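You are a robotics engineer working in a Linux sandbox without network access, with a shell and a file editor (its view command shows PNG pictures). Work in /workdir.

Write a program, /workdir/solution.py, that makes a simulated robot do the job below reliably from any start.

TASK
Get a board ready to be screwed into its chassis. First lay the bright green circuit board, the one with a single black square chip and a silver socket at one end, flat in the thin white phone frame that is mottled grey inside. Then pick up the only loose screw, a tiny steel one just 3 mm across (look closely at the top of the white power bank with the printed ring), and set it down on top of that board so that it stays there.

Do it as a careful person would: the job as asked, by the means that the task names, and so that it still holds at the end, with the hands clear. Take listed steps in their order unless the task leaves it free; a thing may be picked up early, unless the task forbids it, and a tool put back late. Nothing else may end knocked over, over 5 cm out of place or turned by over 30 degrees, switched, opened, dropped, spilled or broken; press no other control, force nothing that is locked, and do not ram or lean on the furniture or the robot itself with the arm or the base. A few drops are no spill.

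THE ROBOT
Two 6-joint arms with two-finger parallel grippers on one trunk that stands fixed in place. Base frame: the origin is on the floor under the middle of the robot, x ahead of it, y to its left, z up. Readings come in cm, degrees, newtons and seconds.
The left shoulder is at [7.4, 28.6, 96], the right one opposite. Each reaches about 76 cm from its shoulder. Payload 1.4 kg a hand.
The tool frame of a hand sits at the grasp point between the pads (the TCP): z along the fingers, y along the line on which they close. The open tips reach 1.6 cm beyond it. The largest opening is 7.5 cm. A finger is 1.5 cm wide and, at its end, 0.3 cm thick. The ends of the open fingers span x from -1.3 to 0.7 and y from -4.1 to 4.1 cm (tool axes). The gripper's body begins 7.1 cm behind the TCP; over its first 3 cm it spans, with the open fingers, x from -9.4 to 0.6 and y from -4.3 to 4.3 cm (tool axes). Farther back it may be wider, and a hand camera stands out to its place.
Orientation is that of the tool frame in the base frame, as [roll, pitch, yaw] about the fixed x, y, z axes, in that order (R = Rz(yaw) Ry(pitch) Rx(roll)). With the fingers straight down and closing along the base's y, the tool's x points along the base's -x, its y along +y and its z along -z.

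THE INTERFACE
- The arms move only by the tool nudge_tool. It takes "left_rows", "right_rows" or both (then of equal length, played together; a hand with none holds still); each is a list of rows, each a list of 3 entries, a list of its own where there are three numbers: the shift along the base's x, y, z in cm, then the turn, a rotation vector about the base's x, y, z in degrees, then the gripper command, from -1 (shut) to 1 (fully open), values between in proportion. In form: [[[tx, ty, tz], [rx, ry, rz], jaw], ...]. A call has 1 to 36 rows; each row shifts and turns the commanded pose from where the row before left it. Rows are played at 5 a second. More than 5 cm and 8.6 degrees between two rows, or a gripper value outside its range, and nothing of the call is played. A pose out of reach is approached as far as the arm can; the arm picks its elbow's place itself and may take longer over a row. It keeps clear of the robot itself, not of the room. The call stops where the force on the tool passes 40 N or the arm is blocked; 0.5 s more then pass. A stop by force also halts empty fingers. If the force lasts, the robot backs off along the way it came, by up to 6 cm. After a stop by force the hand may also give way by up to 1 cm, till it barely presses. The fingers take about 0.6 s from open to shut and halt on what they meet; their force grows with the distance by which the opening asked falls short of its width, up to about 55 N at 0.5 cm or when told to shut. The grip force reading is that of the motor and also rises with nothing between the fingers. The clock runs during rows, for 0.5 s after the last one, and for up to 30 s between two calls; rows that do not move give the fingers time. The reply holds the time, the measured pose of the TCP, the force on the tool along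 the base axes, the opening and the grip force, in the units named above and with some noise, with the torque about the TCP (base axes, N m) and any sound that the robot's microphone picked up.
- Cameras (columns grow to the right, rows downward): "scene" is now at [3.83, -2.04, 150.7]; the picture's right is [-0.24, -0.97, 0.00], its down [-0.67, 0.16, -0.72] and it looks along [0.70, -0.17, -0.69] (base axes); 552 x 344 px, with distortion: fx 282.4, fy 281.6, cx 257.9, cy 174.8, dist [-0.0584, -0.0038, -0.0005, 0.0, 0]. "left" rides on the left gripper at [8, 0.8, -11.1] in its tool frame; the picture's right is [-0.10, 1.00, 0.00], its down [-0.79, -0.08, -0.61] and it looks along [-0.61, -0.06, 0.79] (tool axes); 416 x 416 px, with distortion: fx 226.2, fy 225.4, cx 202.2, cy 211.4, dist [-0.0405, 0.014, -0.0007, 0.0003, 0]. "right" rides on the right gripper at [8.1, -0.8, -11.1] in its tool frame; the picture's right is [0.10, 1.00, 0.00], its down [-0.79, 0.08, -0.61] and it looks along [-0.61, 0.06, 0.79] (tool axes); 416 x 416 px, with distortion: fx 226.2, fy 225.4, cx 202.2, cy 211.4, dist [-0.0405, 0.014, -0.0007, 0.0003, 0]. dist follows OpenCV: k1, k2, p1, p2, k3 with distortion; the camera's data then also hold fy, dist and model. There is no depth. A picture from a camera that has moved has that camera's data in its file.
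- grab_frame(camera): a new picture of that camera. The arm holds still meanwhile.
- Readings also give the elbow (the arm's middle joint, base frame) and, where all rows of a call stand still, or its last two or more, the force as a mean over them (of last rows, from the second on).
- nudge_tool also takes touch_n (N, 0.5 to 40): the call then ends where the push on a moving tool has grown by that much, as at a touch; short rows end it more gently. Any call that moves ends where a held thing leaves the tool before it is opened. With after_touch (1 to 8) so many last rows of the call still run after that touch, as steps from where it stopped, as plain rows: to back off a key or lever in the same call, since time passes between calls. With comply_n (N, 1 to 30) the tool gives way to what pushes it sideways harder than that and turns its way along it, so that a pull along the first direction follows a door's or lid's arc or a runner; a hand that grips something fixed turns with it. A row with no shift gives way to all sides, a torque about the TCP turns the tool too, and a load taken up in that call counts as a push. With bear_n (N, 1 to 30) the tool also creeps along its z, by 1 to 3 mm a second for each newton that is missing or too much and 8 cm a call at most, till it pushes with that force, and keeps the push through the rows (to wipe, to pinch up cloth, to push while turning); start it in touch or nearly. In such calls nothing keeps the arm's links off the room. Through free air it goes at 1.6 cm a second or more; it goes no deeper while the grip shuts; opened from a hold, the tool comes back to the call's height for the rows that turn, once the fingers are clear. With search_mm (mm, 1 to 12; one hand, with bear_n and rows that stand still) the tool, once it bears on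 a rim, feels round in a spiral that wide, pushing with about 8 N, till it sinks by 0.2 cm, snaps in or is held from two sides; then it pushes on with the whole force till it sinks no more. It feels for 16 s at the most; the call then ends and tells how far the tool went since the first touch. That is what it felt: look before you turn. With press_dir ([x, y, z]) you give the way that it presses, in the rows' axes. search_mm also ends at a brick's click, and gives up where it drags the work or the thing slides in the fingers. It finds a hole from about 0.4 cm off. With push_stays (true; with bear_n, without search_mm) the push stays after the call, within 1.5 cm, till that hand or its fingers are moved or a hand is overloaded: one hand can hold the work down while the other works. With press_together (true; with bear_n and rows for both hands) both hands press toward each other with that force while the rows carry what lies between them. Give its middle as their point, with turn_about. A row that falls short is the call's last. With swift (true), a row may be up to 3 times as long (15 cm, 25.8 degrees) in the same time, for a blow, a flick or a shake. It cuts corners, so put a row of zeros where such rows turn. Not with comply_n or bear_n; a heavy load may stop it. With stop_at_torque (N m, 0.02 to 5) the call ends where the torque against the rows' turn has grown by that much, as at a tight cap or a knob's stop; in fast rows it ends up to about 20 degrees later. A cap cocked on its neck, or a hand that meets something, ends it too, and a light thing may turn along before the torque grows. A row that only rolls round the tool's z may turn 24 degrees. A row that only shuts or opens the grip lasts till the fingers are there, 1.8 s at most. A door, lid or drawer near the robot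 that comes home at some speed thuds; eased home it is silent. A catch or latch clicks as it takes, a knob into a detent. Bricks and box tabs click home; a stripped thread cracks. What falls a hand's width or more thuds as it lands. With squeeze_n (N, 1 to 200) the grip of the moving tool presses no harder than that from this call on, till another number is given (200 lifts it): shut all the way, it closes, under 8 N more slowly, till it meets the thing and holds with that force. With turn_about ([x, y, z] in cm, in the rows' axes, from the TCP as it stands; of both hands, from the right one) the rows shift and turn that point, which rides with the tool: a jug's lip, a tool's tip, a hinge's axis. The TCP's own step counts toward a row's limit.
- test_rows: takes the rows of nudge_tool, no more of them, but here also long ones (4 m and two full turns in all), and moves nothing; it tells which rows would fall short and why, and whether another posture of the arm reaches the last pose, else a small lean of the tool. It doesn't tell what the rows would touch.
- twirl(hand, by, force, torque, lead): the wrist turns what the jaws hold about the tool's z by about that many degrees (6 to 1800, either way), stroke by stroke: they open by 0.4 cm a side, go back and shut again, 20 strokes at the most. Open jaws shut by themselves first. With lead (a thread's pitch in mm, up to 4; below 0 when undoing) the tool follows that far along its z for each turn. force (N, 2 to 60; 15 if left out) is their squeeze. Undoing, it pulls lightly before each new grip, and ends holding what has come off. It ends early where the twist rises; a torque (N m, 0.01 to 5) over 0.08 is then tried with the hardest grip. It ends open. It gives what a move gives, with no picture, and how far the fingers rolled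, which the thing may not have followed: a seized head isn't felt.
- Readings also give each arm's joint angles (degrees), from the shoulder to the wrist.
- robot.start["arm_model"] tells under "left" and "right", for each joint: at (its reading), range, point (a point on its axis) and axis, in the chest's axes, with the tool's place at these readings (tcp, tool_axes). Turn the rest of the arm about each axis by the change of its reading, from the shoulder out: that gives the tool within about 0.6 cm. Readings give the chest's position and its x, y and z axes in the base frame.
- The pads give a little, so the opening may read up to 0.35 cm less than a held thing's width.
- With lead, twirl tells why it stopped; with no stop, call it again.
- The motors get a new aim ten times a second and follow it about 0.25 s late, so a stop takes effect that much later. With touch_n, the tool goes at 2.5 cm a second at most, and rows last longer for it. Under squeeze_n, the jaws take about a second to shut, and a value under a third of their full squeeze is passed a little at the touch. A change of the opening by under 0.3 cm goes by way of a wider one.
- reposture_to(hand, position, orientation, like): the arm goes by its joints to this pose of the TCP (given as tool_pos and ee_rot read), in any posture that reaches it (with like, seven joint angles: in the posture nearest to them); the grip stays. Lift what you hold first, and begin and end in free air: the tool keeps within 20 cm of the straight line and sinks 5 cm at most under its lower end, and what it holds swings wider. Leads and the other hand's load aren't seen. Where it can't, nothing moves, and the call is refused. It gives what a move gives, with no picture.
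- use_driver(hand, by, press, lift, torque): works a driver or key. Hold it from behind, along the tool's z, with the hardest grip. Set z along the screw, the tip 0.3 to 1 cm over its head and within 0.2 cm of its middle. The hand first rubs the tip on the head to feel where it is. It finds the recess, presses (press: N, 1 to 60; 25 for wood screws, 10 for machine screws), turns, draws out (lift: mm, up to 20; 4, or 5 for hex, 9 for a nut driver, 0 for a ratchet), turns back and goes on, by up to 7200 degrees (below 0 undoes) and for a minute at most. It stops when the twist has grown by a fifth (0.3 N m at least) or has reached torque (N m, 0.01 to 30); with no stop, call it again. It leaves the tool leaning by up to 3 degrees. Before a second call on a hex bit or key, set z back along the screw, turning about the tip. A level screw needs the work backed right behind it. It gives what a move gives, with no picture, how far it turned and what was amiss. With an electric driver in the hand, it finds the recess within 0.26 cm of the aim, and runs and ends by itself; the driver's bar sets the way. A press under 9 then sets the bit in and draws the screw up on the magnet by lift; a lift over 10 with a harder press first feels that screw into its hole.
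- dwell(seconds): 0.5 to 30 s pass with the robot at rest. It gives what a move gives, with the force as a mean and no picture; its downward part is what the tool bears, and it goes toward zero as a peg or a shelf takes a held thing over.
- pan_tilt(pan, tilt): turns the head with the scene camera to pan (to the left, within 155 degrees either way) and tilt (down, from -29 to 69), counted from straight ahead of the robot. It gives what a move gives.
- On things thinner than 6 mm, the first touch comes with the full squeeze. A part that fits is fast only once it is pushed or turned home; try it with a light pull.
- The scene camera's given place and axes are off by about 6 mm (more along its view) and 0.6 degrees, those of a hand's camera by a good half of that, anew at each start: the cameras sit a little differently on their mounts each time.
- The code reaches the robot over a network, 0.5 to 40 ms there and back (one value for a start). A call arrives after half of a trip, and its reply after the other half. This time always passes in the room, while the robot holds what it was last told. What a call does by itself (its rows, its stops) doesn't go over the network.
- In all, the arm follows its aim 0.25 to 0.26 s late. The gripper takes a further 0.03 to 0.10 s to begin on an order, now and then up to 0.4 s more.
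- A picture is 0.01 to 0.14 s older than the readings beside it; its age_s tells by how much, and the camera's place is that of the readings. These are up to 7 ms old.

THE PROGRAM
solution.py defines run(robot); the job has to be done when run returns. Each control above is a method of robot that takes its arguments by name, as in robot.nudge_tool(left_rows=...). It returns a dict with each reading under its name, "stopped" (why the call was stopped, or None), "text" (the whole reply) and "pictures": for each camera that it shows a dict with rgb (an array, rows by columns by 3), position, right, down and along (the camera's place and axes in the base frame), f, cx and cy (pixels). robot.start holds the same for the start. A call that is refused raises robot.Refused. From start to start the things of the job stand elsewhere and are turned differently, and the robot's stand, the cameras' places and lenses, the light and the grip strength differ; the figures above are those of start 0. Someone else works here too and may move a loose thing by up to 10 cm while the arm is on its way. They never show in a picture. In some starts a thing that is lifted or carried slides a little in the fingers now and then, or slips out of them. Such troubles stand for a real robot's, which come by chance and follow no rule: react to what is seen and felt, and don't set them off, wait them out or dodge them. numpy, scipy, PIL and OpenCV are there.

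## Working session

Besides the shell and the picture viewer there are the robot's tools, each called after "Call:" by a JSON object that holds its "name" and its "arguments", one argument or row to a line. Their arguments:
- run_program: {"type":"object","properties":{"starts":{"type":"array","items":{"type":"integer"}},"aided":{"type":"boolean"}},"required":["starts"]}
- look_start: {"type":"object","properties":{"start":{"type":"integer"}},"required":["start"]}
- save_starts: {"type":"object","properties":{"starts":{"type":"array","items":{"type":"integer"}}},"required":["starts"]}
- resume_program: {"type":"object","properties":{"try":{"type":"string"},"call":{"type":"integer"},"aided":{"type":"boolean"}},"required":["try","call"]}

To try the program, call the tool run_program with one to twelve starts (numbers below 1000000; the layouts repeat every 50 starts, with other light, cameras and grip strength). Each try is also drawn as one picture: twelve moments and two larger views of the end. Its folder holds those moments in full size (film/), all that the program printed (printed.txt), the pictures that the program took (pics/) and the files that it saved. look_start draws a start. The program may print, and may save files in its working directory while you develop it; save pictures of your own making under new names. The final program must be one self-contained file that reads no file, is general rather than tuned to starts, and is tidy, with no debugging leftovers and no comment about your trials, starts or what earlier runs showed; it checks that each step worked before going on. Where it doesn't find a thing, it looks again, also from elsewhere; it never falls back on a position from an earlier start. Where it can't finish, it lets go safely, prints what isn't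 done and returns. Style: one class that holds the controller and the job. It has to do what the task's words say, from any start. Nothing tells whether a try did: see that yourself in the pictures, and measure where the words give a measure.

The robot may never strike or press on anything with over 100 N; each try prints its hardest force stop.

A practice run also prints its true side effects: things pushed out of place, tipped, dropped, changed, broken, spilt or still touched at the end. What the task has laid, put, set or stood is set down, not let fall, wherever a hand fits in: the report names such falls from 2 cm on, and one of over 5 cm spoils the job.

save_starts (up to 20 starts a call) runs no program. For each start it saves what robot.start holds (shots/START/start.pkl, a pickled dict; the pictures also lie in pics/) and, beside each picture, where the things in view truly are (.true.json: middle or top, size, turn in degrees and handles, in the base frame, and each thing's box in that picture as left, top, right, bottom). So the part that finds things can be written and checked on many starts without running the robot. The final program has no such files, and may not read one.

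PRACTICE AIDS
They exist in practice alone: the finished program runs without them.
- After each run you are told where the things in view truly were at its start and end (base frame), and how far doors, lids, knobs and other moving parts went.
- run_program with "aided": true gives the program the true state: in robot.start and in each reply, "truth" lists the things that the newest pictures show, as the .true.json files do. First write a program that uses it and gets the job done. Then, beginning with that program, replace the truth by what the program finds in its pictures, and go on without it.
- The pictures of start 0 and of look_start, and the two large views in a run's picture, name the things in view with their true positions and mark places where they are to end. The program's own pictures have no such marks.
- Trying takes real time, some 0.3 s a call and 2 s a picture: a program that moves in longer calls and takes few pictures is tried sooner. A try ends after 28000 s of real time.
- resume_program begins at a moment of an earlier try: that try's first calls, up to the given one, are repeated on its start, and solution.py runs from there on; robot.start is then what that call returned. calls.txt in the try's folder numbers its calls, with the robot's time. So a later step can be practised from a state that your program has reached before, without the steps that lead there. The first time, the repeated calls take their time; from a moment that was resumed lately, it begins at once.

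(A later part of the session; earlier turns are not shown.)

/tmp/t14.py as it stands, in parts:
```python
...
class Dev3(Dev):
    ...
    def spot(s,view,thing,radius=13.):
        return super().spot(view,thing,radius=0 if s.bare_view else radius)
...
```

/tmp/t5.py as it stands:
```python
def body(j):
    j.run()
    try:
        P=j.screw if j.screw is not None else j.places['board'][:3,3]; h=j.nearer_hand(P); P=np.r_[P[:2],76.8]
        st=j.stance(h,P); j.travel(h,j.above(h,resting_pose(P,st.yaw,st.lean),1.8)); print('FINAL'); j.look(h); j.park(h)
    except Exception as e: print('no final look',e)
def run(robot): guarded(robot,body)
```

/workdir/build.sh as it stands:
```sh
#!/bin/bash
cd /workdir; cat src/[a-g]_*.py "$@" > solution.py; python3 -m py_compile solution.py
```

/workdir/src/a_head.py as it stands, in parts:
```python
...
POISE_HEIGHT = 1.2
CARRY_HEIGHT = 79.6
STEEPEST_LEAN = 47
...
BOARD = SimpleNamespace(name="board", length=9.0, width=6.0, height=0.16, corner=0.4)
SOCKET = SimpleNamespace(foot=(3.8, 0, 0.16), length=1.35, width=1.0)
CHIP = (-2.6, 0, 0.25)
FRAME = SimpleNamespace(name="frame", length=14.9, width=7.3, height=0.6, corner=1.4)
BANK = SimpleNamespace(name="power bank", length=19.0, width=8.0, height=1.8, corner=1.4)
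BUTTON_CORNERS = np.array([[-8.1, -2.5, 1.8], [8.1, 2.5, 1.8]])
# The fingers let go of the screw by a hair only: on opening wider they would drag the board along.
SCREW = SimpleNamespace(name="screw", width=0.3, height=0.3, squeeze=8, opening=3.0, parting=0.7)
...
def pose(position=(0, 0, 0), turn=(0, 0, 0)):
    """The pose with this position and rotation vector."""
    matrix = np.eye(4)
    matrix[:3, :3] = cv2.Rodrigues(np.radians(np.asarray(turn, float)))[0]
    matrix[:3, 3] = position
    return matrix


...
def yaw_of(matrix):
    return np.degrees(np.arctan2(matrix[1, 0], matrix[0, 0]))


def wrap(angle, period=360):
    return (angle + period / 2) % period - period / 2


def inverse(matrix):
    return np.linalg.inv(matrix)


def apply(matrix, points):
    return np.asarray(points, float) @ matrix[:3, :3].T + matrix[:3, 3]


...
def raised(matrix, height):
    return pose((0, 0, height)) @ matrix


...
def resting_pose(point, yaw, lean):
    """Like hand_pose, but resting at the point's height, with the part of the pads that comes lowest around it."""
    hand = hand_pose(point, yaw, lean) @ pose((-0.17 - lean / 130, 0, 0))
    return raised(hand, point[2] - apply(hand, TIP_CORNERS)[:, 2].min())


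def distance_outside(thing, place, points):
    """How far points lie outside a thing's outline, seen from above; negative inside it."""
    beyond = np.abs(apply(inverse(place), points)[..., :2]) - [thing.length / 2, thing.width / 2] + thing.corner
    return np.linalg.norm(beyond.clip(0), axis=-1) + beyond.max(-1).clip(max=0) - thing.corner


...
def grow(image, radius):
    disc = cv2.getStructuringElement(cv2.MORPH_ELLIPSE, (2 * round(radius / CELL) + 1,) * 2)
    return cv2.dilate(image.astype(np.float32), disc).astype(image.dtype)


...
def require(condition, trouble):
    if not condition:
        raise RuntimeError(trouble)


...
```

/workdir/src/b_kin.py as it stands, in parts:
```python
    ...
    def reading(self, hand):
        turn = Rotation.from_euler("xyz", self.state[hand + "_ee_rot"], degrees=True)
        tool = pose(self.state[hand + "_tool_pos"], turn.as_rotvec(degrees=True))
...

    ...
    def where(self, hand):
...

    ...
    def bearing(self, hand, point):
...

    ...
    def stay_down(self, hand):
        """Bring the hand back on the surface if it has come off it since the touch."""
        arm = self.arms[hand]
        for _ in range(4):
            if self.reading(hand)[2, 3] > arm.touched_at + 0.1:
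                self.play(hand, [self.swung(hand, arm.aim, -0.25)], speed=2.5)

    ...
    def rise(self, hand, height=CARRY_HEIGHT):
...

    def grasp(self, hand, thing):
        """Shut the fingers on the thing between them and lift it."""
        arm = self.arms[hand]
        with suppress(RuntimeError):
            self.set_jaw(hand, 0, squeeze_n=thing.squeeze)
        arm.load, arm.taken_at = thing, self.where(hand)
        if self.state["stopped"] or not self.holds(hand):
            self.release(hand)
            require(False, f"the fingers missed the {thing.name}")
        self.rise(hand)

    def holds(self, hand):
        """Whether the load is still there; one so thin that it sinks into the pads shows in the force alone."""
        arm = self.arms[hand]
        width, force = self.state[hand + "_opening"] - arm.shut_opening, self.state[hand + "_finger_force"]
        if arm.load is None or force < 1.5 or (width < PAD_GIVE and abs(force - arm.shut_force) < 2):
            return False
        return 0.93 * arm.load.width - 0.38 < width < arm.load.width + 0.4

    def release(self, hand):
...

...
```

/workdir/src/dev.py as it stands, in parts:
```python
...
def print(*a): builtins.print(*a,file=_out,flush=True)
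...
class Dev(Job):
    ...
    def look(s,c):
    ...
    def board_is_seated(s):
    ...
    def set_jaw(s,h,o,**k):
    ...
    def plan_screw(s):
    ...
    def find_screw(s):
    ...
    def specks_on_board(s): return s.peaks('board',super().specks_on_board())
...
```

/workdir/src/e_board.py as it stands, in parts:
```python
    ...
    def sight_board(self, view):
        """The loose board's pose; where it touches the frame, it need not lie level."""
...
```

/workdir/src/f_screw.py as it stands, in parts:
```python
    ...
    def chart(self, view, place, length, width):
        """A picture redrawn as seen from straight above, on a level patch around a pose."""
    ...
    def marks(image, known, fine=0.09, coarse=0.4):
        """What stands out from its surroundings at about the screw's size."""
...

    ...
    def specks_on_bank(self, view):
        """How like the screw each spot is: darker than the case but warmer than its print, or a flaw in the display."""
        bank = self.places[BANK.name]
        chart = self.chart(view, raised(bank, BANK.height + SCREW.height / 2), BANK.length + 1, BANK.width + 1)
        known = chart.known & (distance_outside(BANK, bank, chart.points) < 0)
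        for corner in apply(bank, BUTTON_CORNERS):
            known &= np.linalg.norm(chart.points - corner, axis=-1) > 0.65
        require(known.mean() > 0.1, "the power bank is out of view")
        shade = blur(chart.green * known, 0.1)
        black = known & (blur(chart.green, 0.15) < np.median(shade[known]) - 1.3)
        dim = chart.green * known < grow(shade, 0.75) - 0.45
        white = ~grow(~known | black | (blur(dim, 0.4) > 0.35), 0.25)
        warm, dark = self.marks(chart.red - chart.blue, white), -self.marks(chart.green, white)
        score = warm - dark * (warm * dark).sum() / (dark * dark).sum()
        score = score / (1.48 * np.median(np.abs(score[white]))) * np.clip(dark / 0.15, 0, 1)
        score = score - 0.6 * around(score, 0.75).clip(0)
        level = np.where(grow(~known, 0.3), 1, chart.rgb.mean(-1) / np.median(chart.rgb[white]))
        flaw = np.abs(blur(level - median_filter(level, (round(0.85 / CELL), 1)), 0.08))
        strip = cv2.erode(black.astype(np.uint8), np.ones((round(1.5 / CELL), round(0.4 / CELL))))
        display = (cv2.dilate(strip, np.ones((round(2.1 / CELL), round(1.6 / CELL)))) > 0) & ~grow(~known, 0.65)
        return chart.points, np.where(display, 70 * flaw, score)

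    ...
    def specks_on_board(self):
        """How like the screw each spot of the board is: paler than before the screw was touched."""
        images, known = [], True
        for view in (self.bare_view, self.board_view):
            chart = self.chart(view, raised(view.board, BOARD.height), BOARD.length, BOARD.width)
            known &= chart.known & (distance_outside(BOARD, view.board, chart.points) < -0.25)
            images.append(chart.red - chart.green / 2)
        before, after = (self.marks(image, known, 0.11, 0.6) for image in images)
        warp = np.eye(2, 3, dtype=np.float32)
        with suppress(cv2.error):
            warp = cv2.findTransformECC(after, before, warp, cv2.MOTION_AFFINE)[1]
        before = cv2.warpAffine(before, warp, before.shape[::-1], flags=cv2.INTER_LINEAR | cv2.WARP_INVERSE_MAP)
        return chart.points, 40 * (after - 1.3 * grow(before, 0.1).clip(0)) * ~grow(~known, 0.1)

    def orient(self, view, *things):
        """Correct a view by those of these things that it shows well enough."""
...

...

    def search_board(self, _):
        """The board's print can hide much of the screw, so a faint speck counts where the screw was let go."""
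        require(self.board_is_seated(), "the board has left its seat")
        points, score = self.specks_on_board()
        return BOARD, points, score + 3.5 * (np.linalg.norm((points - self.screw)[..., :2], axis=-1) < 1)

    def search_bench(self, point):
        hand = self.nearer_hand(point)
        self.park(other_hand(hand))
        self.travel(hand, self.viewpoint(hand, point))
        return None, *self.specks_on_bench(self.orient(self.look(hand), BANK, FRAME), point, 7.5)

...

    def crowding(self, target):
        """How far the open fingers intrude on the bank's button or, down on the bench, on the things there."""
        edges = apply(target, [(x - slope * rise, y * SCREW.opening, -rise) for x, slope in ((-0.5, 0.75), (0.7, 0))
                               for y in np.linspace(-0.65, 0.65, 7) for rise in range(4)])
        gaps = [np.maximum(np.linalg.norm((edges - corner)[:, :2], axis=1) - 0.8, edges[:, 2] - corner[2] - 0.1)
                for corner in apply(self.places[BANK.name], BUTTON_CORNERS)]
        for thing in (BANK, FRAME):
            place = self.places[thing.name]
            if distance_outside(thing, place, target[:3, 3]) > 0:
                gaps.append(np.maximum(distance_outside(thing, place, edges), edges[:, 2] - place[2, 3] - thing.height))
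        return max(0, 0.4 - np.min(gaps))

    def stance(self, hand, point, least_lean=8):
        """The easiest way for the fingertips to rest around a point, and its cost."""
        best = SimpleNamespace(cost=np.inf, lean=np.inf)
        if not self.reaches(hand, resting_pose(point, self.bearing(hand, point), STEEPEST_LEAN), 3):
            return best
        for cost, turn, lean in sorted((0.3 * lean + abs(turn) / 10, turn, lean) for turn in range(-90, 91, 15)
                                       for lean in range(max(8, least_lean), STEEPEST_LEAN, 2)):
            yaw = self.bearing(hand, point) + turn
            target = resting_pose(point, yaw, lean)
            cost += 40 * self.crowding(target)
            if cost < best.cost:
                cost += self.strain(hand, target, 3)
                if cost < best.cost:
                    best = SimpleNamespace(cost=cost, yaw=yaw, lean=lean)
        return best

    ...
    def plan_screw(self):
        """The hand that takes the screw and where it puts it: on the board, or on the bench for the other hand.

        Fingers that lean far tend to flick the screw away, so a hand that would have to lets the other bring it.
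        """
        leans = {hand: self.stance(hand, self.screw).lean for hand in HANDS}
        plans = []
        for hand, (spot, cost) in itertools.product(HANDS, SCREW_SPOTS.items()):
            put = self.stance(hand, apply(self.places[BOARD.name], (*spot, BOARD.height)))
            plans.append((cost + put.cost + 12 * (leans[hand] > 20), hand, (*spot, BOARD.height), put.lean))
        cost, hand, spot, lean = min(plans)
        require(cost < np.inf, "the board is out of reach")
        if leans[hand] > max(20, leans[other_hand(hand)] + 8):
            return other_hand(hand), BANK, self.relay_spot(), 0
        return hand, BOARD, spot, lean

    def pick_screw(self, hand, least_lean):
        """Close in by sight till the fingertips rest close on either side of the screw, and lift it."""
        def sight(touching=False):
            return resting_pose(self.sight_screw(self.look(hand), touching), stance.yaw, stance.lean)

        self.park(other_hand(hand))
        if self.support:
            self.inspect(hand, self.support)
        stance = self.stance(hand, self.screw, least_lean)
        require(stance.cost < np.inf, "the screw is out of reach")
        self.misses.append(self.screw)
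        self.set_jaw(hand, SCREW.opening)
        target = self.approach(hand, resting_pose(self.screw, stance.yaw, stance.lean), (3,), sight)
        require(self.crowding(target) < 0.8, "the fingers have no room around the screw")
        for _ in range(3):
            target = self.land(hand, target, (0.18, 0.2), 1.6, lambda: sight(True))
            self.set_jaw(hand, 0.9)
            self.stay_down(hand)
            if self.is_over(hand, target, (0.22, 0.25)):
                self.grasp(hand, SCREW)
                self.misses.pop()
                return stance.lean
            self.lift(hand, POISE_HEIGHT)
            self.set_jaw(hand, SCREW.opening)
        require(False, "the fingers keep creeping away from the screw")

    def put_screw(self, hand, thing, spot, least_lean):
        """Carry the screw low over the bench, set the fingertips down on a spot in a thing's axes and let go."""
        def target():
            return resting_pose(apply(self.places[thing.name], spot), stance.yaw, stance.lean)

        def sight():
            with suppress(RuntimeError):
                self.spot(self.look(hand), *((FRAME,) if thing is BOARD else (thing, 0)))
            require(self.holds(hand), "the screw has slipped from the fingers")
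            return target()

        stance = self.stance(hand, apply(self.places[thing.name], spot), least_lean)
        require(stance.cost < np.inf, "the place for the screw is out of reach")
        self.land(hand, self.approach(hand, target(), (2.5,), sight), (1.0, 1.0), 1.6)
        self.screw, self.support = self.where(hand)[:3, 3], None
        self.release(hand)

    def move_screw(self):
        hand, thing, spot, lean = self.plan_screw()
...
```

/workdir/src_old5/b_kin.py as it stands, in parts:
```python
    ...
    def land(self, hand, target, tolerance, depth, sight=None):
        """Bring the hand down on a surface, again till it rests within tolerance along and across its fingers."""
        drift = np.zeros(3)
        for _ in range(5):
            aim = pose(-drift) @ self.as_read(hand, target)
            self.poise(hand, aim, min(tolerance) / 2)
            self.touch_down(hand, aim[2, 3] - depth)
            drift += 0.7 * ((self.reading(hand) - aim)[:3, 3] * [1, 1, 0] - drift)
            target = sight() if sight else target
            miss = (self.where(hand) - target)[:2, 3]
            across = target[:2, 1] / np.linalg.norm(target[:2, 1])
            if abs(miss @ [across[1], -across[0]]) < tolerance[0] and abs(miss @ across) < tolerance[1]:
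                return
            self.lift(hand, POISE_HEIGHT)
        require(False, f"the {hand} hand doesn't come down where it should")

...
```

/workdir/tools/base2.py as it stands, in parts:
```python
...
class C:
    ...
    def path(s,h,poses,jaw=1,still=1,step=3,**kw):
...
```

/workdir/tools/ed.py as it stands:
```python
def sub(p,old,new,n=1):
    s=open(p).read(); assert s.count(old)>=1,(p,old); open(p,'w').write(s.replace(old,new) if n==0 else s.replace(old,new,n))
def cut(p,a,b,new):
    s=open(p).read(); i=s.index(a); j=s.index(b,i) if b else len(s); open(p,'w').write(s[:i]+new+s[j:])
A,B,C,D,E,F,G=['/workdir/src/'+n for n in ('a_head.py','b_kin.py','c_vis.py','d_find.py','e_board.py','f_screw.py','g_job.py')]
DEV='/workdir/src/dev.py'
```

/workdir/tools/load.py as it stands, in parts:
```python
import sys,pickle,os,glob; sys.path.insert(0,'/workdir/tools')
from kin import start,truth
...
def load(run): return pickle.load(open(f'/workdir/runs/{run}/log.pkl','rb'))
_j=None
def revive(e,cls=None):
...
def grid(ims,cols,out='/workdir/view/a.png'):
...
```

```bash
cd /workdir; grep -n "seated" runs/042_start101/out.txt | head -3; grep -n "look#" runs/042_start101/out.txt | sed -n 8,19p | cut -c1-60; cat > /tmp/v1.py <<'E'
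import sys; sys.path.insert(0,'/workdir/tools')
from load import *
L=load('042_start101'); ims=[]
for k in map(int,sys.argv[1:]):
    j,v=revive(L[k]); j.orient(v,FRAME); b=j.sight_board(v); eye=v.camera[:3,3]; ray=b[:3,3]-eye; b[:3,3]=eye+ray*(76.6-eye[2])/ray[2]
    c=j.chart(v,raised(b,.16),9,6); im=cv2.resize(255*(c.rgb/np.percentile(c.rgb,99.5)).clip(0,1)**.8,None,fx=2.5,fy=2.5,interpolation=cv2.INTER_CUBIC); cv2.putText(im,str(k),(3,14),0,.5,(255,255,0),1); ims.append(im)
grid(ims,3)
E
python3 /tmp/v1.py 10 17 32; grep -h "trace" runs/042_*/out.txt | awk '{print NF-2}' | sort -n | uniq -c
```

```text
7:    seated False [ 9.42 15.51  0.  ] 47.58356974225618
43:    seated True [0.12 0.05 0.6 ] 0.45164447433683463
91:    seated True [0.12 0.05 0.6 ] 0.6007163376949354
33:  look#7 right t=63 board[54.5, 0.4, 79.8]/145.0/4
41:  look#8 left t=89 board[53.5, -0.2, 76.9]/145.0/0
44:  look#9 left t=93 board[53.5, -0.2, 76.9]/145.0/0
46:  look#10 left t=96 board[53.5, -0.2, 76.9]/145.0/0 screw
51:  look#11 left t=100 board[53.5, -0.2, 76.9]/145.0/0
54:  look#12 left t=107 board[53.5, -0.2, 76.9]/145.0/0 scre
60:  look#13 left t=119 board[53.5, -0.2, 76.9]/145.0/0 scre
67:  look#14 left t=128 board[53.5, -0.2, 76.9]/145.0/0
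74:  look#15 left t=139 board[53.5, -0.2, 76.9]/145.0/0
82:  look#16 left t=150 board[53.5, -0.2, 76.9]/145.0/0
89:  look#17 left t=171 board[53.6, -0.2, 76.9]/145.0/0
94:  look#18 right t=185 board[53.6, -0.2, 76.9]/145.0/0
      6 3
      5 4
     35 5
     34 6
     14 7
      5 8
      4 9
      2 10
      1 11Traceback (most recent call last):
  File "/tmp/v1.py", line 5, in <module>
    j,v=revive(L[k]); j.orient(v,FRAME); b=j.sight_board(v); eye=v.camera[:3,3]; ray=b[:3,3]-eye; b[:3,3]=eye+ray*(76.6-eye[2])/ray[2]
                                           ~~~~~~~~~~~~~^^^
  File "<string>", line 774, in sight_board
  File "<string>", line 123, in require
RuntimeError: the left hand's camera doesn't find the board at the frame
```

View /workdir/view/a.png

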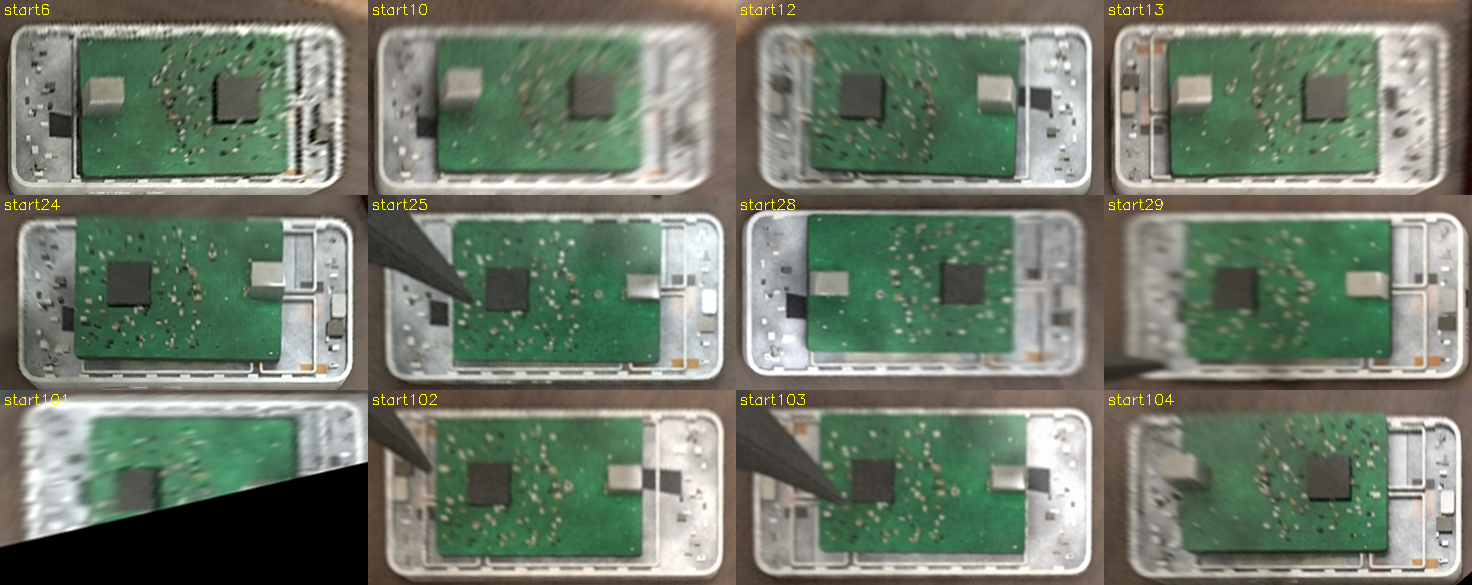

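```bash
cd /workdir; python3 /tmp/v1.py 8 17; grep -h "trace" runs/042_*/out.txt | python3 -c "
import sys
for l in sys.stdin:
    t=[tuple(map(float,x.split('/'))) for x in l.split()[2:]]
    up=[i for i in range(1,len(t)) if t[i][1]>t[i-1][1]]
    if up: i=up[0]; print('rise %.2f lag %.2f extra %d final rise %.2f;'%(t[i][0]-t[i-1][0],t[i][0]-t[i][1],len(t)-1-i,t[-1][0]-t[i-1][0]),end=' ') if len(t)-1-i else print('%.2f'%(t[i][0]-t[i-1][0]),end=' ')
"
```

```text
0.06 0.07 0.05 0.05 0.05 0.06 rise 0.11 lag 0.80 extra 1 final rise 0.10; 0.05 0.06 0.07 rise 0.11 lag 0.51 extra 1 final rise 0.06; rise 0.16 lag 0.75 extra 4 final rise 0.07; 0.08 0.06 rise 0.12 lag 0.52 extra 1 final rise 0.07; 0.04 0.06 0.05 0.04 0.00 0.04 rise 0.11 lag 0.60 extra 1 final rise 0.08; 0.05 0.02 0.05 0.05 0.05 0.04 0.09 0.09 rise 0.11 lag 0.81 extra 1 final rise 0.06; 0.06 0.04 0.03 0.04 0.06 0.04 0.00 0.07 0.06 0.06 0.09 0.07 rise 0.13 lag 0.76 extra 2 final rise 0.08; 0.06 0.01 0.04 rise 0.16 lag 0.62 extra 1 final rise 0.07; 0.05 0.07 0.08 0.05 0.09 0.09 0.07 0.06 0.06 0.05 0.05 0.03 0.05 0.03 0.05 0.05 0.07 0.05 0.04 0.02 rise 0.11 lag 0.55 extra 1 final rise 0.08; rise 0.10 lag 0.58 extra 1 final rise 0.07; 0.08 0.06 0.03 0.05 rise 0.11 lag 0.60 extra 1 final rise 0.06; 0.07 0.06 0.04 0.08 rise 0.10 lag 0.63 extra 1 final rise 0.06; 0.08 0.05 rise 0.12 lag 0.64 extra 1 final rise 0.07; rise 0.15 lag 0.76 extra 1 final rise 0.04; 0.04 0.03 0.05 0.00 0.04 0.02 0.01 0.03 0.02 0.00 0.02 
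```

View /workdir/view/a.png

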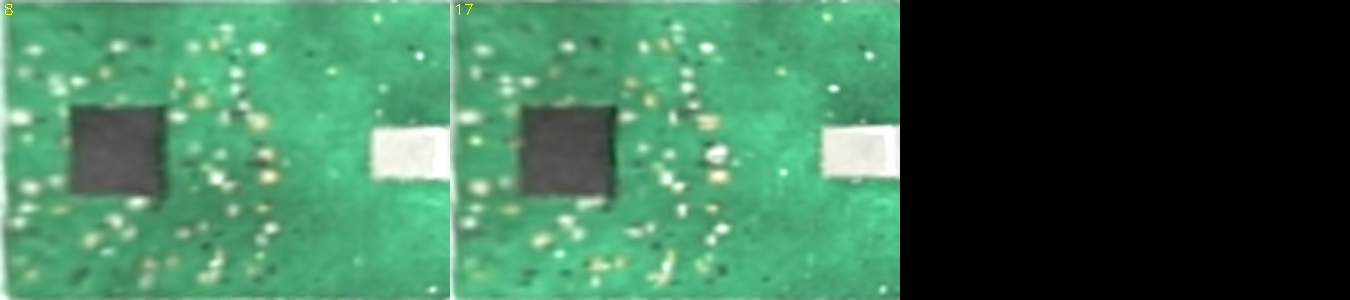

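```bash
cd /workdir; cat > tools/picks.py <<'E'
import sys,glob,re,numpy as np
def vec(l,k): return np.array([float(x) for x in l.split(k)[1].split('[')[1].split(']')[0].replace(',',' ').split()])
for run in sys.argv[1:]:
  for d in sorted(glob.glob(f'/workdir/runs/{run}_*'),key=lambda d:int(d.split('start')[1])):
    o=open(d+'/out.txt').read().splitlines()
    for i,l in enumerate(o):
        if 'jaw 0.0' in l and any('jaw 0.9' in x for x in o[max(0,i-2):i]):
            p=[x for x in o[:i] if 'jaw 0.9' in x][-1]; t=[x for x in o[:i] if 'trace' in x][-1]; sm=[x for x in o[:i] if 'sighted miss' in x][-1]; ld=[x for x in o[:i] if 'landed miss' in x][-1]
            t=[tuple(map(float,x.split('/'))) for x in t.split()[2:]]; zmin=min(z for z,a in t)
            lean=[x for x in o[i:i+4] if 'PICKED' in x]; f0=[x for x in o[:i] if x.startswith('FOUND')][-1]; f1=([x for x in o[i:] if x.startswith('FOUND')] or [f0])[0]
            mv=np.linalg.norm((vec(f1,'FOUND')-vec(f0,'FOUND'))[:2]); z=[vec(x,' true')[2] for x in (ld,p,l)]
            print(d[14:].ljust(13),l.split()[2],'bank' if 'bank' in f0 else 'wood','L',lean[0].split()[2] if lean else '?','miss',vec(sm,'miss')[:2],'rise %.2f pre %.2f shut %.2f'%(t[-1][0]-zmin,z[1]-z[0],z[2]-z[1]),'dxy %.2f %.2f'%(np.linalg.norm((vec(p,' true')-vec(ld,' true'))[:2]),np.linalg.norm((vec(l,' true')-vec(p,' true'))[:2])),'lag %.2f'%vec(p,'lag')[2],'op',*l.split(' op ')[1].split()[:2],'MISS' if mv<2 else '')
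E
python3 tools/picks.py 042 033 031
```

```text
042_start6    l bank L 8 miss [-0.01  0.  ] rise 0.05 pre -0.02 shut 0.14 dxy 0.09 0.09 lag 0.49 op 0.0 39.8 MISS
042_start6    l bank L 8 miss [-0.02  0.03] rise 0.02 pre -0.02 shut 0.00 dxy 0.13 0.02 lag 0.46 op 0.25 9.0 
042_start6    r wood L 8 miss [-0.08 -0.06] rise 0.01 pre 0.04 shut -0.02 dxy 0.14 0.06 lag 0.52 op 0.21 19.9 
042_start10   l bank L 10 miss [-0.19  0.08] rise 0.05 pre -0.03 shut -0.01 dxy 0.02 0.01 lag 0.53 op 0.23 11.4 
042_start10   r wood L 12 miss [-0.01  0.08] rise 0.06 pre -0.03 shut 0.01 dxy 0.14 0.01 lag 0.58 op 0.0 50.5 
042_start12   l bank L 16 miss [0.02 0.03] rise 0.03 pre 0.02 shut 0.25 dxy 0.14 0.08 lag 0.57 op 0.0 33.3 MISS
042_start12   l bank L 18 miss [0.11 0.11] rise 0.04 pre -0.01 shut 0.07 dxy 0.17 0.01 lag 0.56 op 0.0 40.5 
042_start12   r wood L 8 miss [ 0.14 -0.08] rise 0.06 pre -0.01 shut 0.06 dxy 0.03 0.06 lag 0.56 op 0.23 8.8 
042_start13   l bank L 8 miss [0.02 0.03] rise 0.07 pre -0.06 shut 0.00 dxy 0.11 0.01 lag 0.72 op 0.06 5.6 
042_start13   r wood L 8 miss [-0.05 -0.  ] rise 0.07 pre -0.02 shut 0.11 dxy 0.06 0.03 lag 0.56 op 0.0 49.6 
042_start24   l bank L 8 miss [-0.02  0.03] rise 0.05 pre -0.01 shut 0.00 dxy 0.09 0.04 lag 0.52 op 0.05 11.2 
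042_start24   r wood L 8 miss [-0.12 -0.04] rise 0.03 pre -0.01 shut 0.01 dxy 0.04 0.01 lag 0.47 op 0.07 4.6 
042_start25   l bank L 8 miss [-0.18  0.01] rise 0.04 pre -0.03 shut 0.04 dxy 0.09 0.03 lag 0.42 op 0.09 4.9 
042_start28   l bank L ? miss [-0.09  0.04] rise 0.03 pre -0.01 shut 0.27 dxy 0.13 0.20 lag 0.50 op 0.03 0.1 MISS
042_start28   l bank L 10 miss [ 0.02 -0.01] rise 0.07 pre -0.03 shut -0.01 dxy 0.04 0.01 lag 0.52 op 0.0 54.7 
042_start29   l bank L 16 miss [0.01 0.01] rise 0.06 pre -0.03 shut 0.01 dxy 0.14 0.02 lag 0.81 op 0.0 56.5 
042_start29   r wood L 8 miss [0.05 0.05] rise 0.07 pre -0.03 shut 0.01 dxy 0.10 0.15 lag 0.81 op 0.06 5.7 
042_start101  l bank L 8 miss [ 0.03 -0.03] rise 0.06 pre -0.02 shut 0.00 dxy 0.10 0.02 lag 0.69 op 0.0 54.9 
042_start102  l bank L 14 miss [ 0.01 -0.01] rise 0.06 pre -0.03 shut 0.17 dxy 0.09 0.21 lag 0.54 op 0.0 21.2 MISS
042_start102  l bank L 14 miss [-0.12  0.05] rise 0.00 pre 0.00 shut 0.00 dxy 0.11 0.19 lag 0.51 op 0.25 11.0 
042_start103  l bank L 8 miss [-0.18  0.03] rise 0.05 pre -0.09 shut 0.02 dxy 0.11 0.03 lag 0.42 op 0.0 57.4 
042_start104  l bank L 10 miss [-0.1  -0.01] rise 0.09 pre -0.06 shut 0.03 dxy 0.10 0.06 lag 0.53 op 0.09 3.7 
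033_start6    l bank L ? miss [-0.12  0.01] rise 0.02 pre -0.02 shut 0.00 dxy 0.11 0.05 lag 0.46 op 0.08 4.0 
033_start6    r wood L ? miss [-0.15 -0.01] rise 0.07 pre -0.05 shut 0.05 dxy 0.22 0.03 lag 0.49 op 0.0 52.6 
033_start9    l bank L ? miss [-0.11  0.06] rise 0.04 pre -0.04 shut -0.01 dxy 0.11 0.04 lag 0.45 op 0.0 51.8 
033_start10   l bank L ? miss [-0.11  0.13] rise 0.06 pre 0.00 shut 0.02 dxy 0.23 0.03 lag 0.57 op 0.09 3.3 
033_start10   r wood L ? miss [-0.15 -0.01] rise 0.05 pre -0.06 shut 0.12 dxy 0.12 0.19 lag 0.53 op 0.0 40.5 
033_start12   l bank L ? miss [0.12 0.08] rise 0.05 pre -0.03 shut 0.05 dxy 0.07 0.09 lag 0.55 op 0.0 54.7 
033_start12   r bank L 28 miss [-0.15  0.02] rise 0.02 pre -0.01 shut 0.00 dxy 0.04 0.02 lag 0.61 op 0.23 10.9 
033_start13   l bank L ? miss [ 0.02 -0.03] rise 0.11 pre -0.06 shut 0.00 dxy 0.20 0.07 lag 0.51 op 0.06 5.9 
033_start13   r wood L 8 miss [0.21 0.01] rise 0.03 pre -0.01 shut 0.04 dxy 0.00 0.08 lag 0.52 op 0.0 27.6 
033_start19   l bank L ? miss [-0.16  0.14] rise 0.06 pre -0.02 shut 0.02 dxy 0.07 0.02 lag 0.52 op 0.07 6.5 
033_start19   r wood L 8 miss [-0.28  0.05] rise 0.04 pre 0.00 shut -0.04 dxy 0.06 0.09 lag 0.51 op 0.01 34.4 
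033_start24   l bank L ? miss [-0.02  0.  ] rise 0.02 pre -0.08 shut 0.02 dxy 0.11 0.03 lag 0.42 op 0.09 3.8 
033_start24   r wood L 8 miss [-0.07 -0.12] rise 0.03 pre 0.00 shut 0.07 dxy 0.02 0.08 lag 0.50 op 0.0 41.6 
033_start25   l bank L ? miss [-0.04 -0.08] rise 0.05 pre -0.02 shut 0.00 dxy 0.04 0.01 lag 0.44 op 0.0 52.5 
033_start27   l bank L ? miss [-0.04  0.09] rise 0.10 pre -0.06 shut 0.00 dxy 0.08 0.00 lag 0.52 op 0.0 49.4 
033_start28   l bank L ? miss [-0.24 -0.11] rise 0.07 pre -0.04 shut 0.00 dxy 0.10 0.01 lag 0.51 op 0.0 38.4 
033_start28   r wood L 8 miss [-0.13  0.14] rise 0.09 pre -0.07 shut 0.00 dxy 0.14 0.08 lag 0.48 op 0.26 9.7 
033_start29   l bank L ? miss [-0.21  0.02] rise 0.07 pre -0.03 shut -0.01 dxy 0.17 0.08 lag 0.55 op 0.0 43.6 MISS
033_start29   l bank L ? miss [0.12 0.1 ] rise 0.09 pre -0.04 shut 0.01 dxy 0.06 0.21 lag 0.59 op 0.09 3.6 MISS
033_start29   l bank L ? miss [-0.11 -0.03] rise 0.06 pre -0.02 shut -0.01 dxy 0.11 0.02 lag 0.59 op 0.0 56.9 
033_start29   r wood L 8 miss [-0.09 -0.02] rise 0.05 pre -0.01 shut -0.01 dxy 0.09 0.09 lag 0.55 op 0.23 9.2 MISS
033_start32   l bank L ? miss [-0.17 -0.02] rise 0.05 pre -0.01 shut 0.01 dxy 0.03 0.04 lag 0.55 op 0.08 6.4 
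033_start32   r wood L ? miss [-0.03  0.19] rise 0.04 pre 0.00 shut 0.02 dxy 0.02 0.09 lag 0.57 op 0.0 56.1 
031_start0    l bank L 14 miss [-0.19  0.07] rise 0.09 pre -0.04 shut 0.01 dxy 0.11 0.08 lag 0.57 op 0.25 7.9 
031_start0    r wood L 8 miss [-0.13  0.04] rise 0.06 pre -0.03 shut 0.01 dxy 0.12 0.03 lag 0.55 op 0.25 5.3 
031_start2    l bank L 14 miss [ 0.11 -0.02] rise 0.04 pre -0.02 shut 0.00 dxy 0.09 0.03 lag 0.53 op 0.26 10.3 
031_start4    l bank L ? miss [0.09 0.04] rise 0.07 pre -0.04 shut 0.00 dxy 0.05 0.05 lag 0.54 op 0.1 3.9 
031_start7    l bank L ? miss [0.13 0.09] rise 0.05 pre 0.01 shut 0.05 dxy 0.07 0.04 lag 0.56 op 0.0 43.9 MISS
031_start7    l bank L ? miss [ 0.07 -0.05] rise 0.04 pre 0.00 shut 0.00 dxy 0.03 0.00 lag 0.55 op 0.0 57.0 
031_start7    r wood L ? miss [0.01 0.06] rise 0.04 pre 0.02 shut -0.03 dxy 0.06 0.14 lag 0.58 op 0.1 4.0 
031_start11   l bank L 18 miss [-0.1  -0.01] rise 0.05 pre 0.03 shut 0.00 dxy 0.11 0.02 lag 0.49 op 0.26 10.3 
031_start16   l bank L 10 miss [-0.18  0.21] rise 0.05 pre 0.02 shut -0.03 dxy 0.09 0.09 lag 0.47 op 0.28 6.5 
031_start21   l bank L 8 miss [-0.09 -0.  ] rise 0.01 pre -0.01 shut -0.01 dxy 0.06 0.06 lag 0.42 op 0.25 10.6 
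031_start22   l bank L ? miss [ 0.16 -0.07] rise 0.06 pre 0.00 shut 0.18 dxy 0.02 0.13 lag 0.46 op 0.0 0.0 MISS
031_start22   l bank L 8 miss [-0.18  0.01] rise 0.04 pre -0.02 shut 0.02 dxy 0.09 0.11 lag 0.41 op 0.26 9.6 
031_start35   l bank L ? miss [ 0.1  -0.04] rise 0.04 pre -0.03 shut -0.01 dxy 0.05 0.00 lag 0.43 op 0.07 7.5 
031_start35   r wood L ? miss [-0.02  0.12] rise 0.04 pre -0.01 shut 0.04 dxy 0.00 0.06 lag 0.47 op 0.08 3.5 
```

```bash
cd /workdir; cat > /tmp/bs.py <<'E'
import sys; sys.path.insert(0,'/workdir/tools')
from load import *
import re
def bv(e):
    j,v=revive(e); j.spot(v,FRAME); b=j.sight_board(v); eye=v.camera[:3,3]; ray=b[:3,3]-eye; b[:3,3]=eye+ray*(76.6-eye[2])/ray[2]; v.board=b; return j,v
def variant(j,views,fs):
    charts=[j.chart(v,raised(v.board,BOARD.height),9,6) for v in views]; known=True
    for c,v in zip(charts,views): known=known&c.known&(distance_outside(BOARD,v.board,c.points)<-.25)
    out=[];warp=None
    for f in fs:
        before,after=(j.marks(f(c),known,.11,.6) for c in charts)
        if warp is None:
            warp=np.eye(2,3,dtype=np.float32)
            with suppress(cv2.error): warp=cv2.findTransformECC(after,before,warp,cv2.MOTION_AFFINE)[1]
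        before=cv2.warpAffine(before,warp,before.shape[::-1],flags=cv2.INTER_LINEAR|cv2.WARP_INVERSE_MAP)
        out.append(40*(after-1.3*grow(before,.1).clip(0))*~grow(~known,.1))
    return charts[1].points,out
R=[]
for run in sys.argv[1:]:
  for d in sorted(glob.glob(f'/workdir/runs/{run}_*'),key=lambda d:int(d.split('start')[1])):
    o=open(d+'/out.txt').read().splitlines(); L=load(d.split('/')[-1]); k=None; bare=None; lastseat=None; n=0
    for l in o:
        m=re.search(r'look#(\d+)',l)
        if m: k=int(m[1])
        if 'seated True' in l: lastseat=k
        if l.startswith('PLAN') and bare is None: bare=lastseat
        if 'specks board' in l and n<3:
            n+=1
            try: j,v0=bv(L[bare]); j,v1=bv(L[lastseat])
            except RuntimeError: print('fail'); continue
            P,S=variant(j,[v0,v1],[lambda c:c.red-c.green/2,lambda c:c.blue-c.green/2,lambda c:c.blue-.8*c.green]); Q=apply(inverse(v1.board),P)
            i=np.unravel_index(S[0].argmax(),S[0].shape); c=Q[i] if 'start101' not in d else np.array([.9,0,0])
            near=np.linalg.norm((Q-c)[...,:2],axis=-1)<.6
            print(d[14:],' '.join('%.1f/%.1f'%(s[near].max(),s[~near].max()) for s in S),c[:2])
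E
python3 /tmp/bs.py 042 033 031
```

```text
042_start6 15.3/2.7 10.2/1.4 7.6/0.9 [1.3  0.95]
042_start10 11.2/1.4 6.0/1.5 4.8/0.9 [1.6 0.9]
042_start12 14.2/1.9 8.2/1.2 6.4/0.7 [ 0.9 -1.2]
042_start13 17.1/1.2 10.5/1.2 7.7/0.8 [1.95 0.6 ]
042_start24 18.4/3.9 10.5/2.5 7.7/1.5 [ 1.45 -1.4 ]
042_start25 14.2/1.5 11.8/1.1 7.8/0.6 [1.85 0.15]
042_start28 17.9/1.1 9.7/1.4 7.9/0.7 [ 1.45 -0.45]
042_start29 13.6/2.0 7.6/2.0 6.4/1.1 [ 1.15 -0.2 ]
042_start101 2.0/3.0 6.1/1.7 4.4/1.3 [0.9 0. ]
042_start101 0.7/2.1 4.4/1.3 3.6/0.9 [0.9 0. ]
042_start101 1.8/3.2 5.1/1.4 4.0/1.3 [0.9 0. ]
042_start102 1.7/0.7 0.7/1.1 0.4/0.6 [ 3.8 -1.9]
042_start102 17.1/3.5 11.4/1.0 8.6/0.8 [1.3  0.05]
042_start103 17.2/1.9 13.1/1.3 8.7/1.0 [1.45 0.45]
042_start104 9.3/2.6 7.5/2.2 5.8/1.3 [ 0.85 -0.3 ]
033_start6 16.4/3.2 9.5/2.9 7.5/1.7 [1.85 0.2 ]
033_start9 17.6/2.6 12.4/1.2 8.9/0.5 [1.3  0.25]
033_start12 16.5/3.2 7.1/1.8 6.7/1.5 [ 1.9  -0.45]
033_start13 16.7/4.9 7.9/2.4 6.8/1.4 [ 1.75 -0.35]
033_start19 17.3/3.9 7.9/1.8 6.7/0.7 [1.95 0.8 ]
033_start24 17.7/3.1 8.2/1.3 7.2/0.7 [ 1.75 -0.19]
033_start25 18.7/1.5 12.8/1.1 9.2/0.6 [1.8 0.4]
033_start27 19.3/1.5 11.8/1.2 8.9/0.4 [1.3 0.5]
033_start28 18.1/2.4 10.6/1.2 8.2/0.6 [1.5 0.3]
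033_start29 3.0/2.0 4.4/1.0 4.4/1.2 [ 1.1 -0.6]
033_start29 2.8/2.3 -0.1/3.4 -0.4/3.6 [-2.45 -1.6 ]
033_start29 2.8/2.5 3.8/1.2 3.8/0.9 [ 1.1 -0.6]
033_start32 15.7/4.6 7.8/2.5 6.4/1.5 [ 1.9 -0.1]
031_start0 15.5/2.8 8.3/1.8 6.6/1.3 [1.95 0.3 ]
031_start2 14.6/2.4 10.5/1.7 7.6/1.2 [ 1.45 -0.2 ]
031_start4 12.4/3.4 10.1/2.2 7.0/1.6 [ 0.45 -0.15]
031_start7 12.2/3.2 8.2/1.7 6.4/1.2 [1.45 1.  ]
031_start11 10.7/2.2 10.5/1.3 7.6/1.1 [0.45 0.4 ]
031_start16 18.7/2.8 11.9/1.0 9.1/1.1 [1.4  0.55]
031_start21 20.4/2.9 11.7/0.6 9.0/0.5 [1.55 1.4 ]
031_start22 19.8/1.2 11.5/1.1 8.8/0.8 [1.65 0.55]
031_start35 20.7/1.1 9.1/1.1 8.0/0.5 [ 2.15 -0.6 ]
```

```bash
cd /workdir; grep -h -A8 '"charging board"' shots/0/pics/*scene*.true.json | head -24 | tr -d '\n ' ; echo; cat > /tmp/e2.py <<'E'
exec(open('tools/ed.py').read())
sub(A,"SOCKET = SimpleNamespace(foot=(3.8, 0, 0.16), length=1.35, width=1.0)","SOCKET = SimpleNamespace(length=1.35, width=1.0, height=0.5, corner=0, foot=(3.8, 0, 0.16))")
sub(A,"BUTTON_CORNERS = np.array([[-8.1, -2.5, 1.8], [8.1, 2.5, 1.8]])","# The bank's outline doesn't tell its ends apart, so its button is given room at both.\nBUTTON = SimpleNamespace(length=1.6, width=1.6, height=0.1, corner=0.8, feet=[(-8.1, -2.5, 1.8), (8.1, 2.5, 1.8)])")
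sub(A,"CARRY_HEIGHT","CREEP = 0.6\nCARRY_HEIGHT")
sub(B,"arm.touched_at + 0.1","arm.touched_at + 0.2")
cut(B,"    def grasp(","    def holds(",'''    def grasp(self, hand, thing):
        """Shut the fingers on the thing between them and lift it; fingers that rise meanwhile have slid over it."""
        arm, height = self.arms[hand], self.reading(hand)[2, 3]
        with suppress(RuntimeError):
            self.set_jaw(hand, 0, squeeze_n=thing.squeeze)
        arm.load, arm.taken_at = thing, self.where(hand)
        slid_over = thing is SCREW and self.reading(hand)[2, 3] > height + 0.13
        if self.state["stopped"] or slid_over or not self.holds(hand):
            self.release(hand)
            require(False, f"the fingers missed the {thing.name}")
        self.rise(hand)

''')
sub(F,'''        for corner in apply(bank, BUTTON_CORNERS):
            known &= np.linalg.norm(chart.points - corner, axis=-1) > 0.65''','''        for button in apply(bank, BUTTON.feet):
            known &= np.linalg.norm(chart.points - button, axis=-1) > 0.65''')
sub(F,"images.append(chart.red - chart.green / 2)","images.append(chart.blue - 0.8 * chart.green)")
sub(F,"return chart.points, 40 * (after","return chart.points, 90 * (after")
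sub(F,"paler than before the screw was touched","greyer than before the screw was touched")
cut(F,"    def search_board(","    def search_bench(",'''    def search_board(self, _):
        require(self.board_is_seated(), "the board has left its seat")
        return BOARD, *self.specks_on_board()

''')
cut(F,"    def crowding(","        best = SimpleNamespace(cost=np.inf",'''    def crowding(self, target, opening):
        """How far fingers with this opening intrude on the things that stand up around their tips."""
        edges = apply(target, [(x - slope * rise, side * (opening / 2 + 0.45), -rise)
                               for x, slope in ((-0.5, 0.75), (0.7, 0))
                               for side in np.linspace(-1, 1, 7) for rise in np.arange(0, 3.1, 0.5)])
        obstacles = [(thing, self.places[thing.name]) for thing in (BANK, FRAME)
                     if distance_outside(thing, self.places[thing.name], target[:3, 3]) > 0]
        obstacles += [(BUTTON, self.places[BANK.name] @ pose(foot)) for foot in BUTTON.feet]
        obstacles += [(SOCKET, self.places[BOARD.name] @ pose(SOCKET.foot))]
        gap = min(np.maximum(distance_outside(thing, place, edges), edges[:, 2] - place[2, 3] - thing.height).min()
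                  for thing, place in obstacles)
        return max(0, 0.4 - gap)

    def stance(self, hand, point, opening, least_lean=8):
        """The easiest way for the fingertips to rest around a point, and its cost."""
''')
sub(F,"cost += 40 * self.crowding(target)","cost += 40 * self.crowding(target, opening)")
sub(F,"self.stance(hand, self.screw).lean","self.stance(hand, self.screw, SCREW.opening).lean")
sub(F,"(*spot, BOARD.height)))\n","(*spot, BOARD.height)), SCREW.parting)\n")
sub(F,"self.stance(hand, self.screw, least_lean)","self.stance(hand, self.screw, SCREW.opening, least_lean)")
sub(F,"self.crowding(target) < 0.8","self.crowding(target, SCREW.opening) < 0.8")
cut(F,"    def put_screw(","        require(stance.cost < np.inf, \"the place for",'''    def put_screw(self, hand, thing, spot, least_lean):
        """Carry the screw low over the bench, set the fingertips down on a spot in a thing's axes and let go.

        The fingertips creep outward as they come to bear, so they aim a little short.
        """
        def target():
            ahead = pose(apply(self.places[thing.name], spot), (0, 0, stance.yaw))
            return resting_pose(apply(ahead, (-CREEP, 0, 0)), stance.yaw, stance.lean)

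        def sight():
            landmark, radius = (FRAME, 13) if thing is BOARD else (thing, 0)
            with suppress(RuntimeError):
                self.spot(self.look(hand), landmark, radius)
            require(self.holds(hand), "the screw has slipped from the fingers")
            return target()

        stance = self.stance(hand, apply(self.places[thing.name], spot), SCREW.parting, least_lean)
''')
sub(F,"        for _ in range(3):\n            self.find_screw()","        for _ in range(5):\n            self.find_screw()")
E
python3 /tmp/e2.py; sed -i 's/st=j.stance(h,P)/st=j.stance(h,P,.7)/' /tmp/t5.py; ./build.sh src/dev.py /tmp/t5.py; awk 'length>120' src/[a-g]_*.py; grep -n BUTTON_CORNERS src/*.py
cat > /tmp/pl.py <<'E'
import sys,time; sys.path.insert(0,'/workdir/tools')
from load import *
import re
for d in sorted(glob.glob(f'/workdir/runs/042_*')+glob.glob(f'/workdir/runs/031_*'),key=lambda d:int(d.split('start')[1])):
    o=open(d+'/out.txt').read().splitlines(); L=load(d.split('/')[-1]); k=0
    P=[i for i,l in enumerate(o) if l.startswith('PLAN') and ' board (' in l]
    if not P: continue
    k=int(re.findall(r'look#(\d+)',' '.join(o[:P[0]]))[-1])+1; j,v=revive(L[k]); j.screw=L[k]['screw']
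    t=time.process_time(); p=j.plan_screw(); t=time.process_time()-t
    pt=apply(j.places['board'],p[2]); st=j.stance(p[0],pt,.7)
    print(d[14:],o[P[0]][5:],'->',p[0],p[1].name,p[2][:2],p[3],'turn %.0f face %.0f crowd %.2f %.1fs'%(st.yaw-j.bearing(p[0],pt),wrap(st.yaw-yaw_of(j.places['board'])),j.crowding(resting_pose(pt,st.yaw,st.lean),.7),t))
E
python3 /tmp/pl.py
```

```text
{"time_s":0.0,"things":[{"name":"chargingboard","centre":[44.2,-21.7,76.3],"size":[9.0,6.0,0.6],"yaw":-178.0,"tilt":0,"foot_top_z":[76.0,76.6],"box":[277,240,307,270]},{"name":"whitephoneframe","centre":[68.2,-15.0,76.3],"size":[14.8,7.2,0.6],"yaw":47.0,"tilt":0,"foot_top_z":[76.0,76.6],"box":[229,186,275,214]},{"name":"wirelesspowerbank","centre":[52.9,10.0,76.9],"size":[8.0,19.0,1.8],"yaw":0.0,"tilt":0,"foot_top_z":[76.0,77.8],"box":[148,232,212,270]},{"name":"powerbankbutton","centre":[55.4,1.9,77.9],"handles":[[55.4,1.9,78.0]],"moves":"slides","axis":[0.0,0.0,-1.0],"now":-0.0,"shut_open":[0.0,0.2]}]}
031_start0 right board ((2, 0, 0.16), 36) 2.0s -> right board (2.1, 1.2) 38 turn 0 face 145 crowd 0.00 1.7s
031_start2 left board ((2, 0, 0.16), 34) 2.6s -> left board (2.1, -1.2) 34 turn 15 face -163 crowd 0.00 2.2s
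031_start4 left board ((0, 0, 0.16), 44) 5.1s -> left board (0, 0) 44 turn 0 face -14 crowd 0.00 3.9s
042_start6 right board ((2, 0, 0.16), 40) 2.2s -> right board (2.1, -1.2) 38 turn 0 face 123 crowd 0.00 2.0s
031_start7 right board ((2, 0, 0.16), 42) 2.6s -> right board (2.1, -1.2) 40 turn 0 face 124 crowd 0.00 2.2s
042_start10 right board ((2, 0, 0.16), 44) 2.9s -> right board (2.1, -1.2) 42 turn 0 face 123 crowd 0.00 2.4s
031_start11 left board ((0, 0, 0.16), 46) 3.8s -> left board (0, 0) 46 turn 0 face 34 crowd 0.00 3.0s
042_start12 right board ((2, 0, 0.16), 36) 1.8s -> right board (2.1, 1.2) 34 turn 0 face -122 crowd 0.00 1.6s
042_start13 right board ((2, 0, 0.16), 38) 3.4s -> right board (2.1, -1.2) 36 turn 0 face 118 crowd 0.00 3.3s
031_start16 left board ((2, 0, 0.16), 38) 2.5s -> left board (2.1, -1.2) 36 turn 0 face 145 crowd 0.03 2.1s
031_start21 left board ((2, 0, 0.16), 32) 1.4s -> left board (2.1, -1.2) 30 turn 0 face 44 crowd 0.00 1.5s
031_start22 left board ((2.1, -1.2, 0.16), 26) 1.9s -> left board (2.1, -1.2) 26 turn 0 face 122 crowd 0.00 2.0s
042_start24 right board ((2, 0, 0.16), 32) 2.0s -> right board (2.1, 1.2) 30 turn -15 face -114 crowd 0.00 1.9s
042_start25 left board ((2, 0, 0.16), 8) 0.9s -> left board (2.1, 1.2) 8 turn 0 face 155 crowd 0.00 1.1s
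042_start28 left board ((2.1, -1.2, 0.16), 46) 3.0s -> left board (2.1, -1.2) 46 turn 0 face 122 crowd 0.00 3.1s
042_start29 right board ((2, 0, 0.16), 28) 1.3s -> right board (2.1, -1.2) 28 turn 0 face -162 crowd 0.00 1.3s
031_start35 right board ((2.1, -1.2, 0.16), 20) 2.4s -> right board (2.1, -1.2) 20 turn 15 face 111 crowd 0.00 2.2s
042_start101 left board ((2, 0, 0.16), 16) 1.4s -> left board (2, 0) 16 turn 0 face -179 crowd 0.00 1.7s
042_start102 left board ((2, 0, 0.16), 36) 2.4s -> left board (2.1, 1.2) 36 turn -15 face 166 crowd 0.00 2.6s
042_start103 left board ((2, 0, 0.16), 18) 1.1s -> left board (2, 0) 18 turn 0 face 164 crowd 0.00 1.4s
042_start104 left board ((0, 0, 0.16), 44) 5.0s -> left board (0, 0) 44 turn 0 face -13 crowd 0.00 3.8s
```

```bash
cd /workdir; sed -i 's/width=1.0, height=0.5, corner=0, foot/width=1.0, height=0.45, corner=0, foot/' src/a_head.py; ./build.sh src/dev.py /tmp/t5.py
```

```text
(no output)
```

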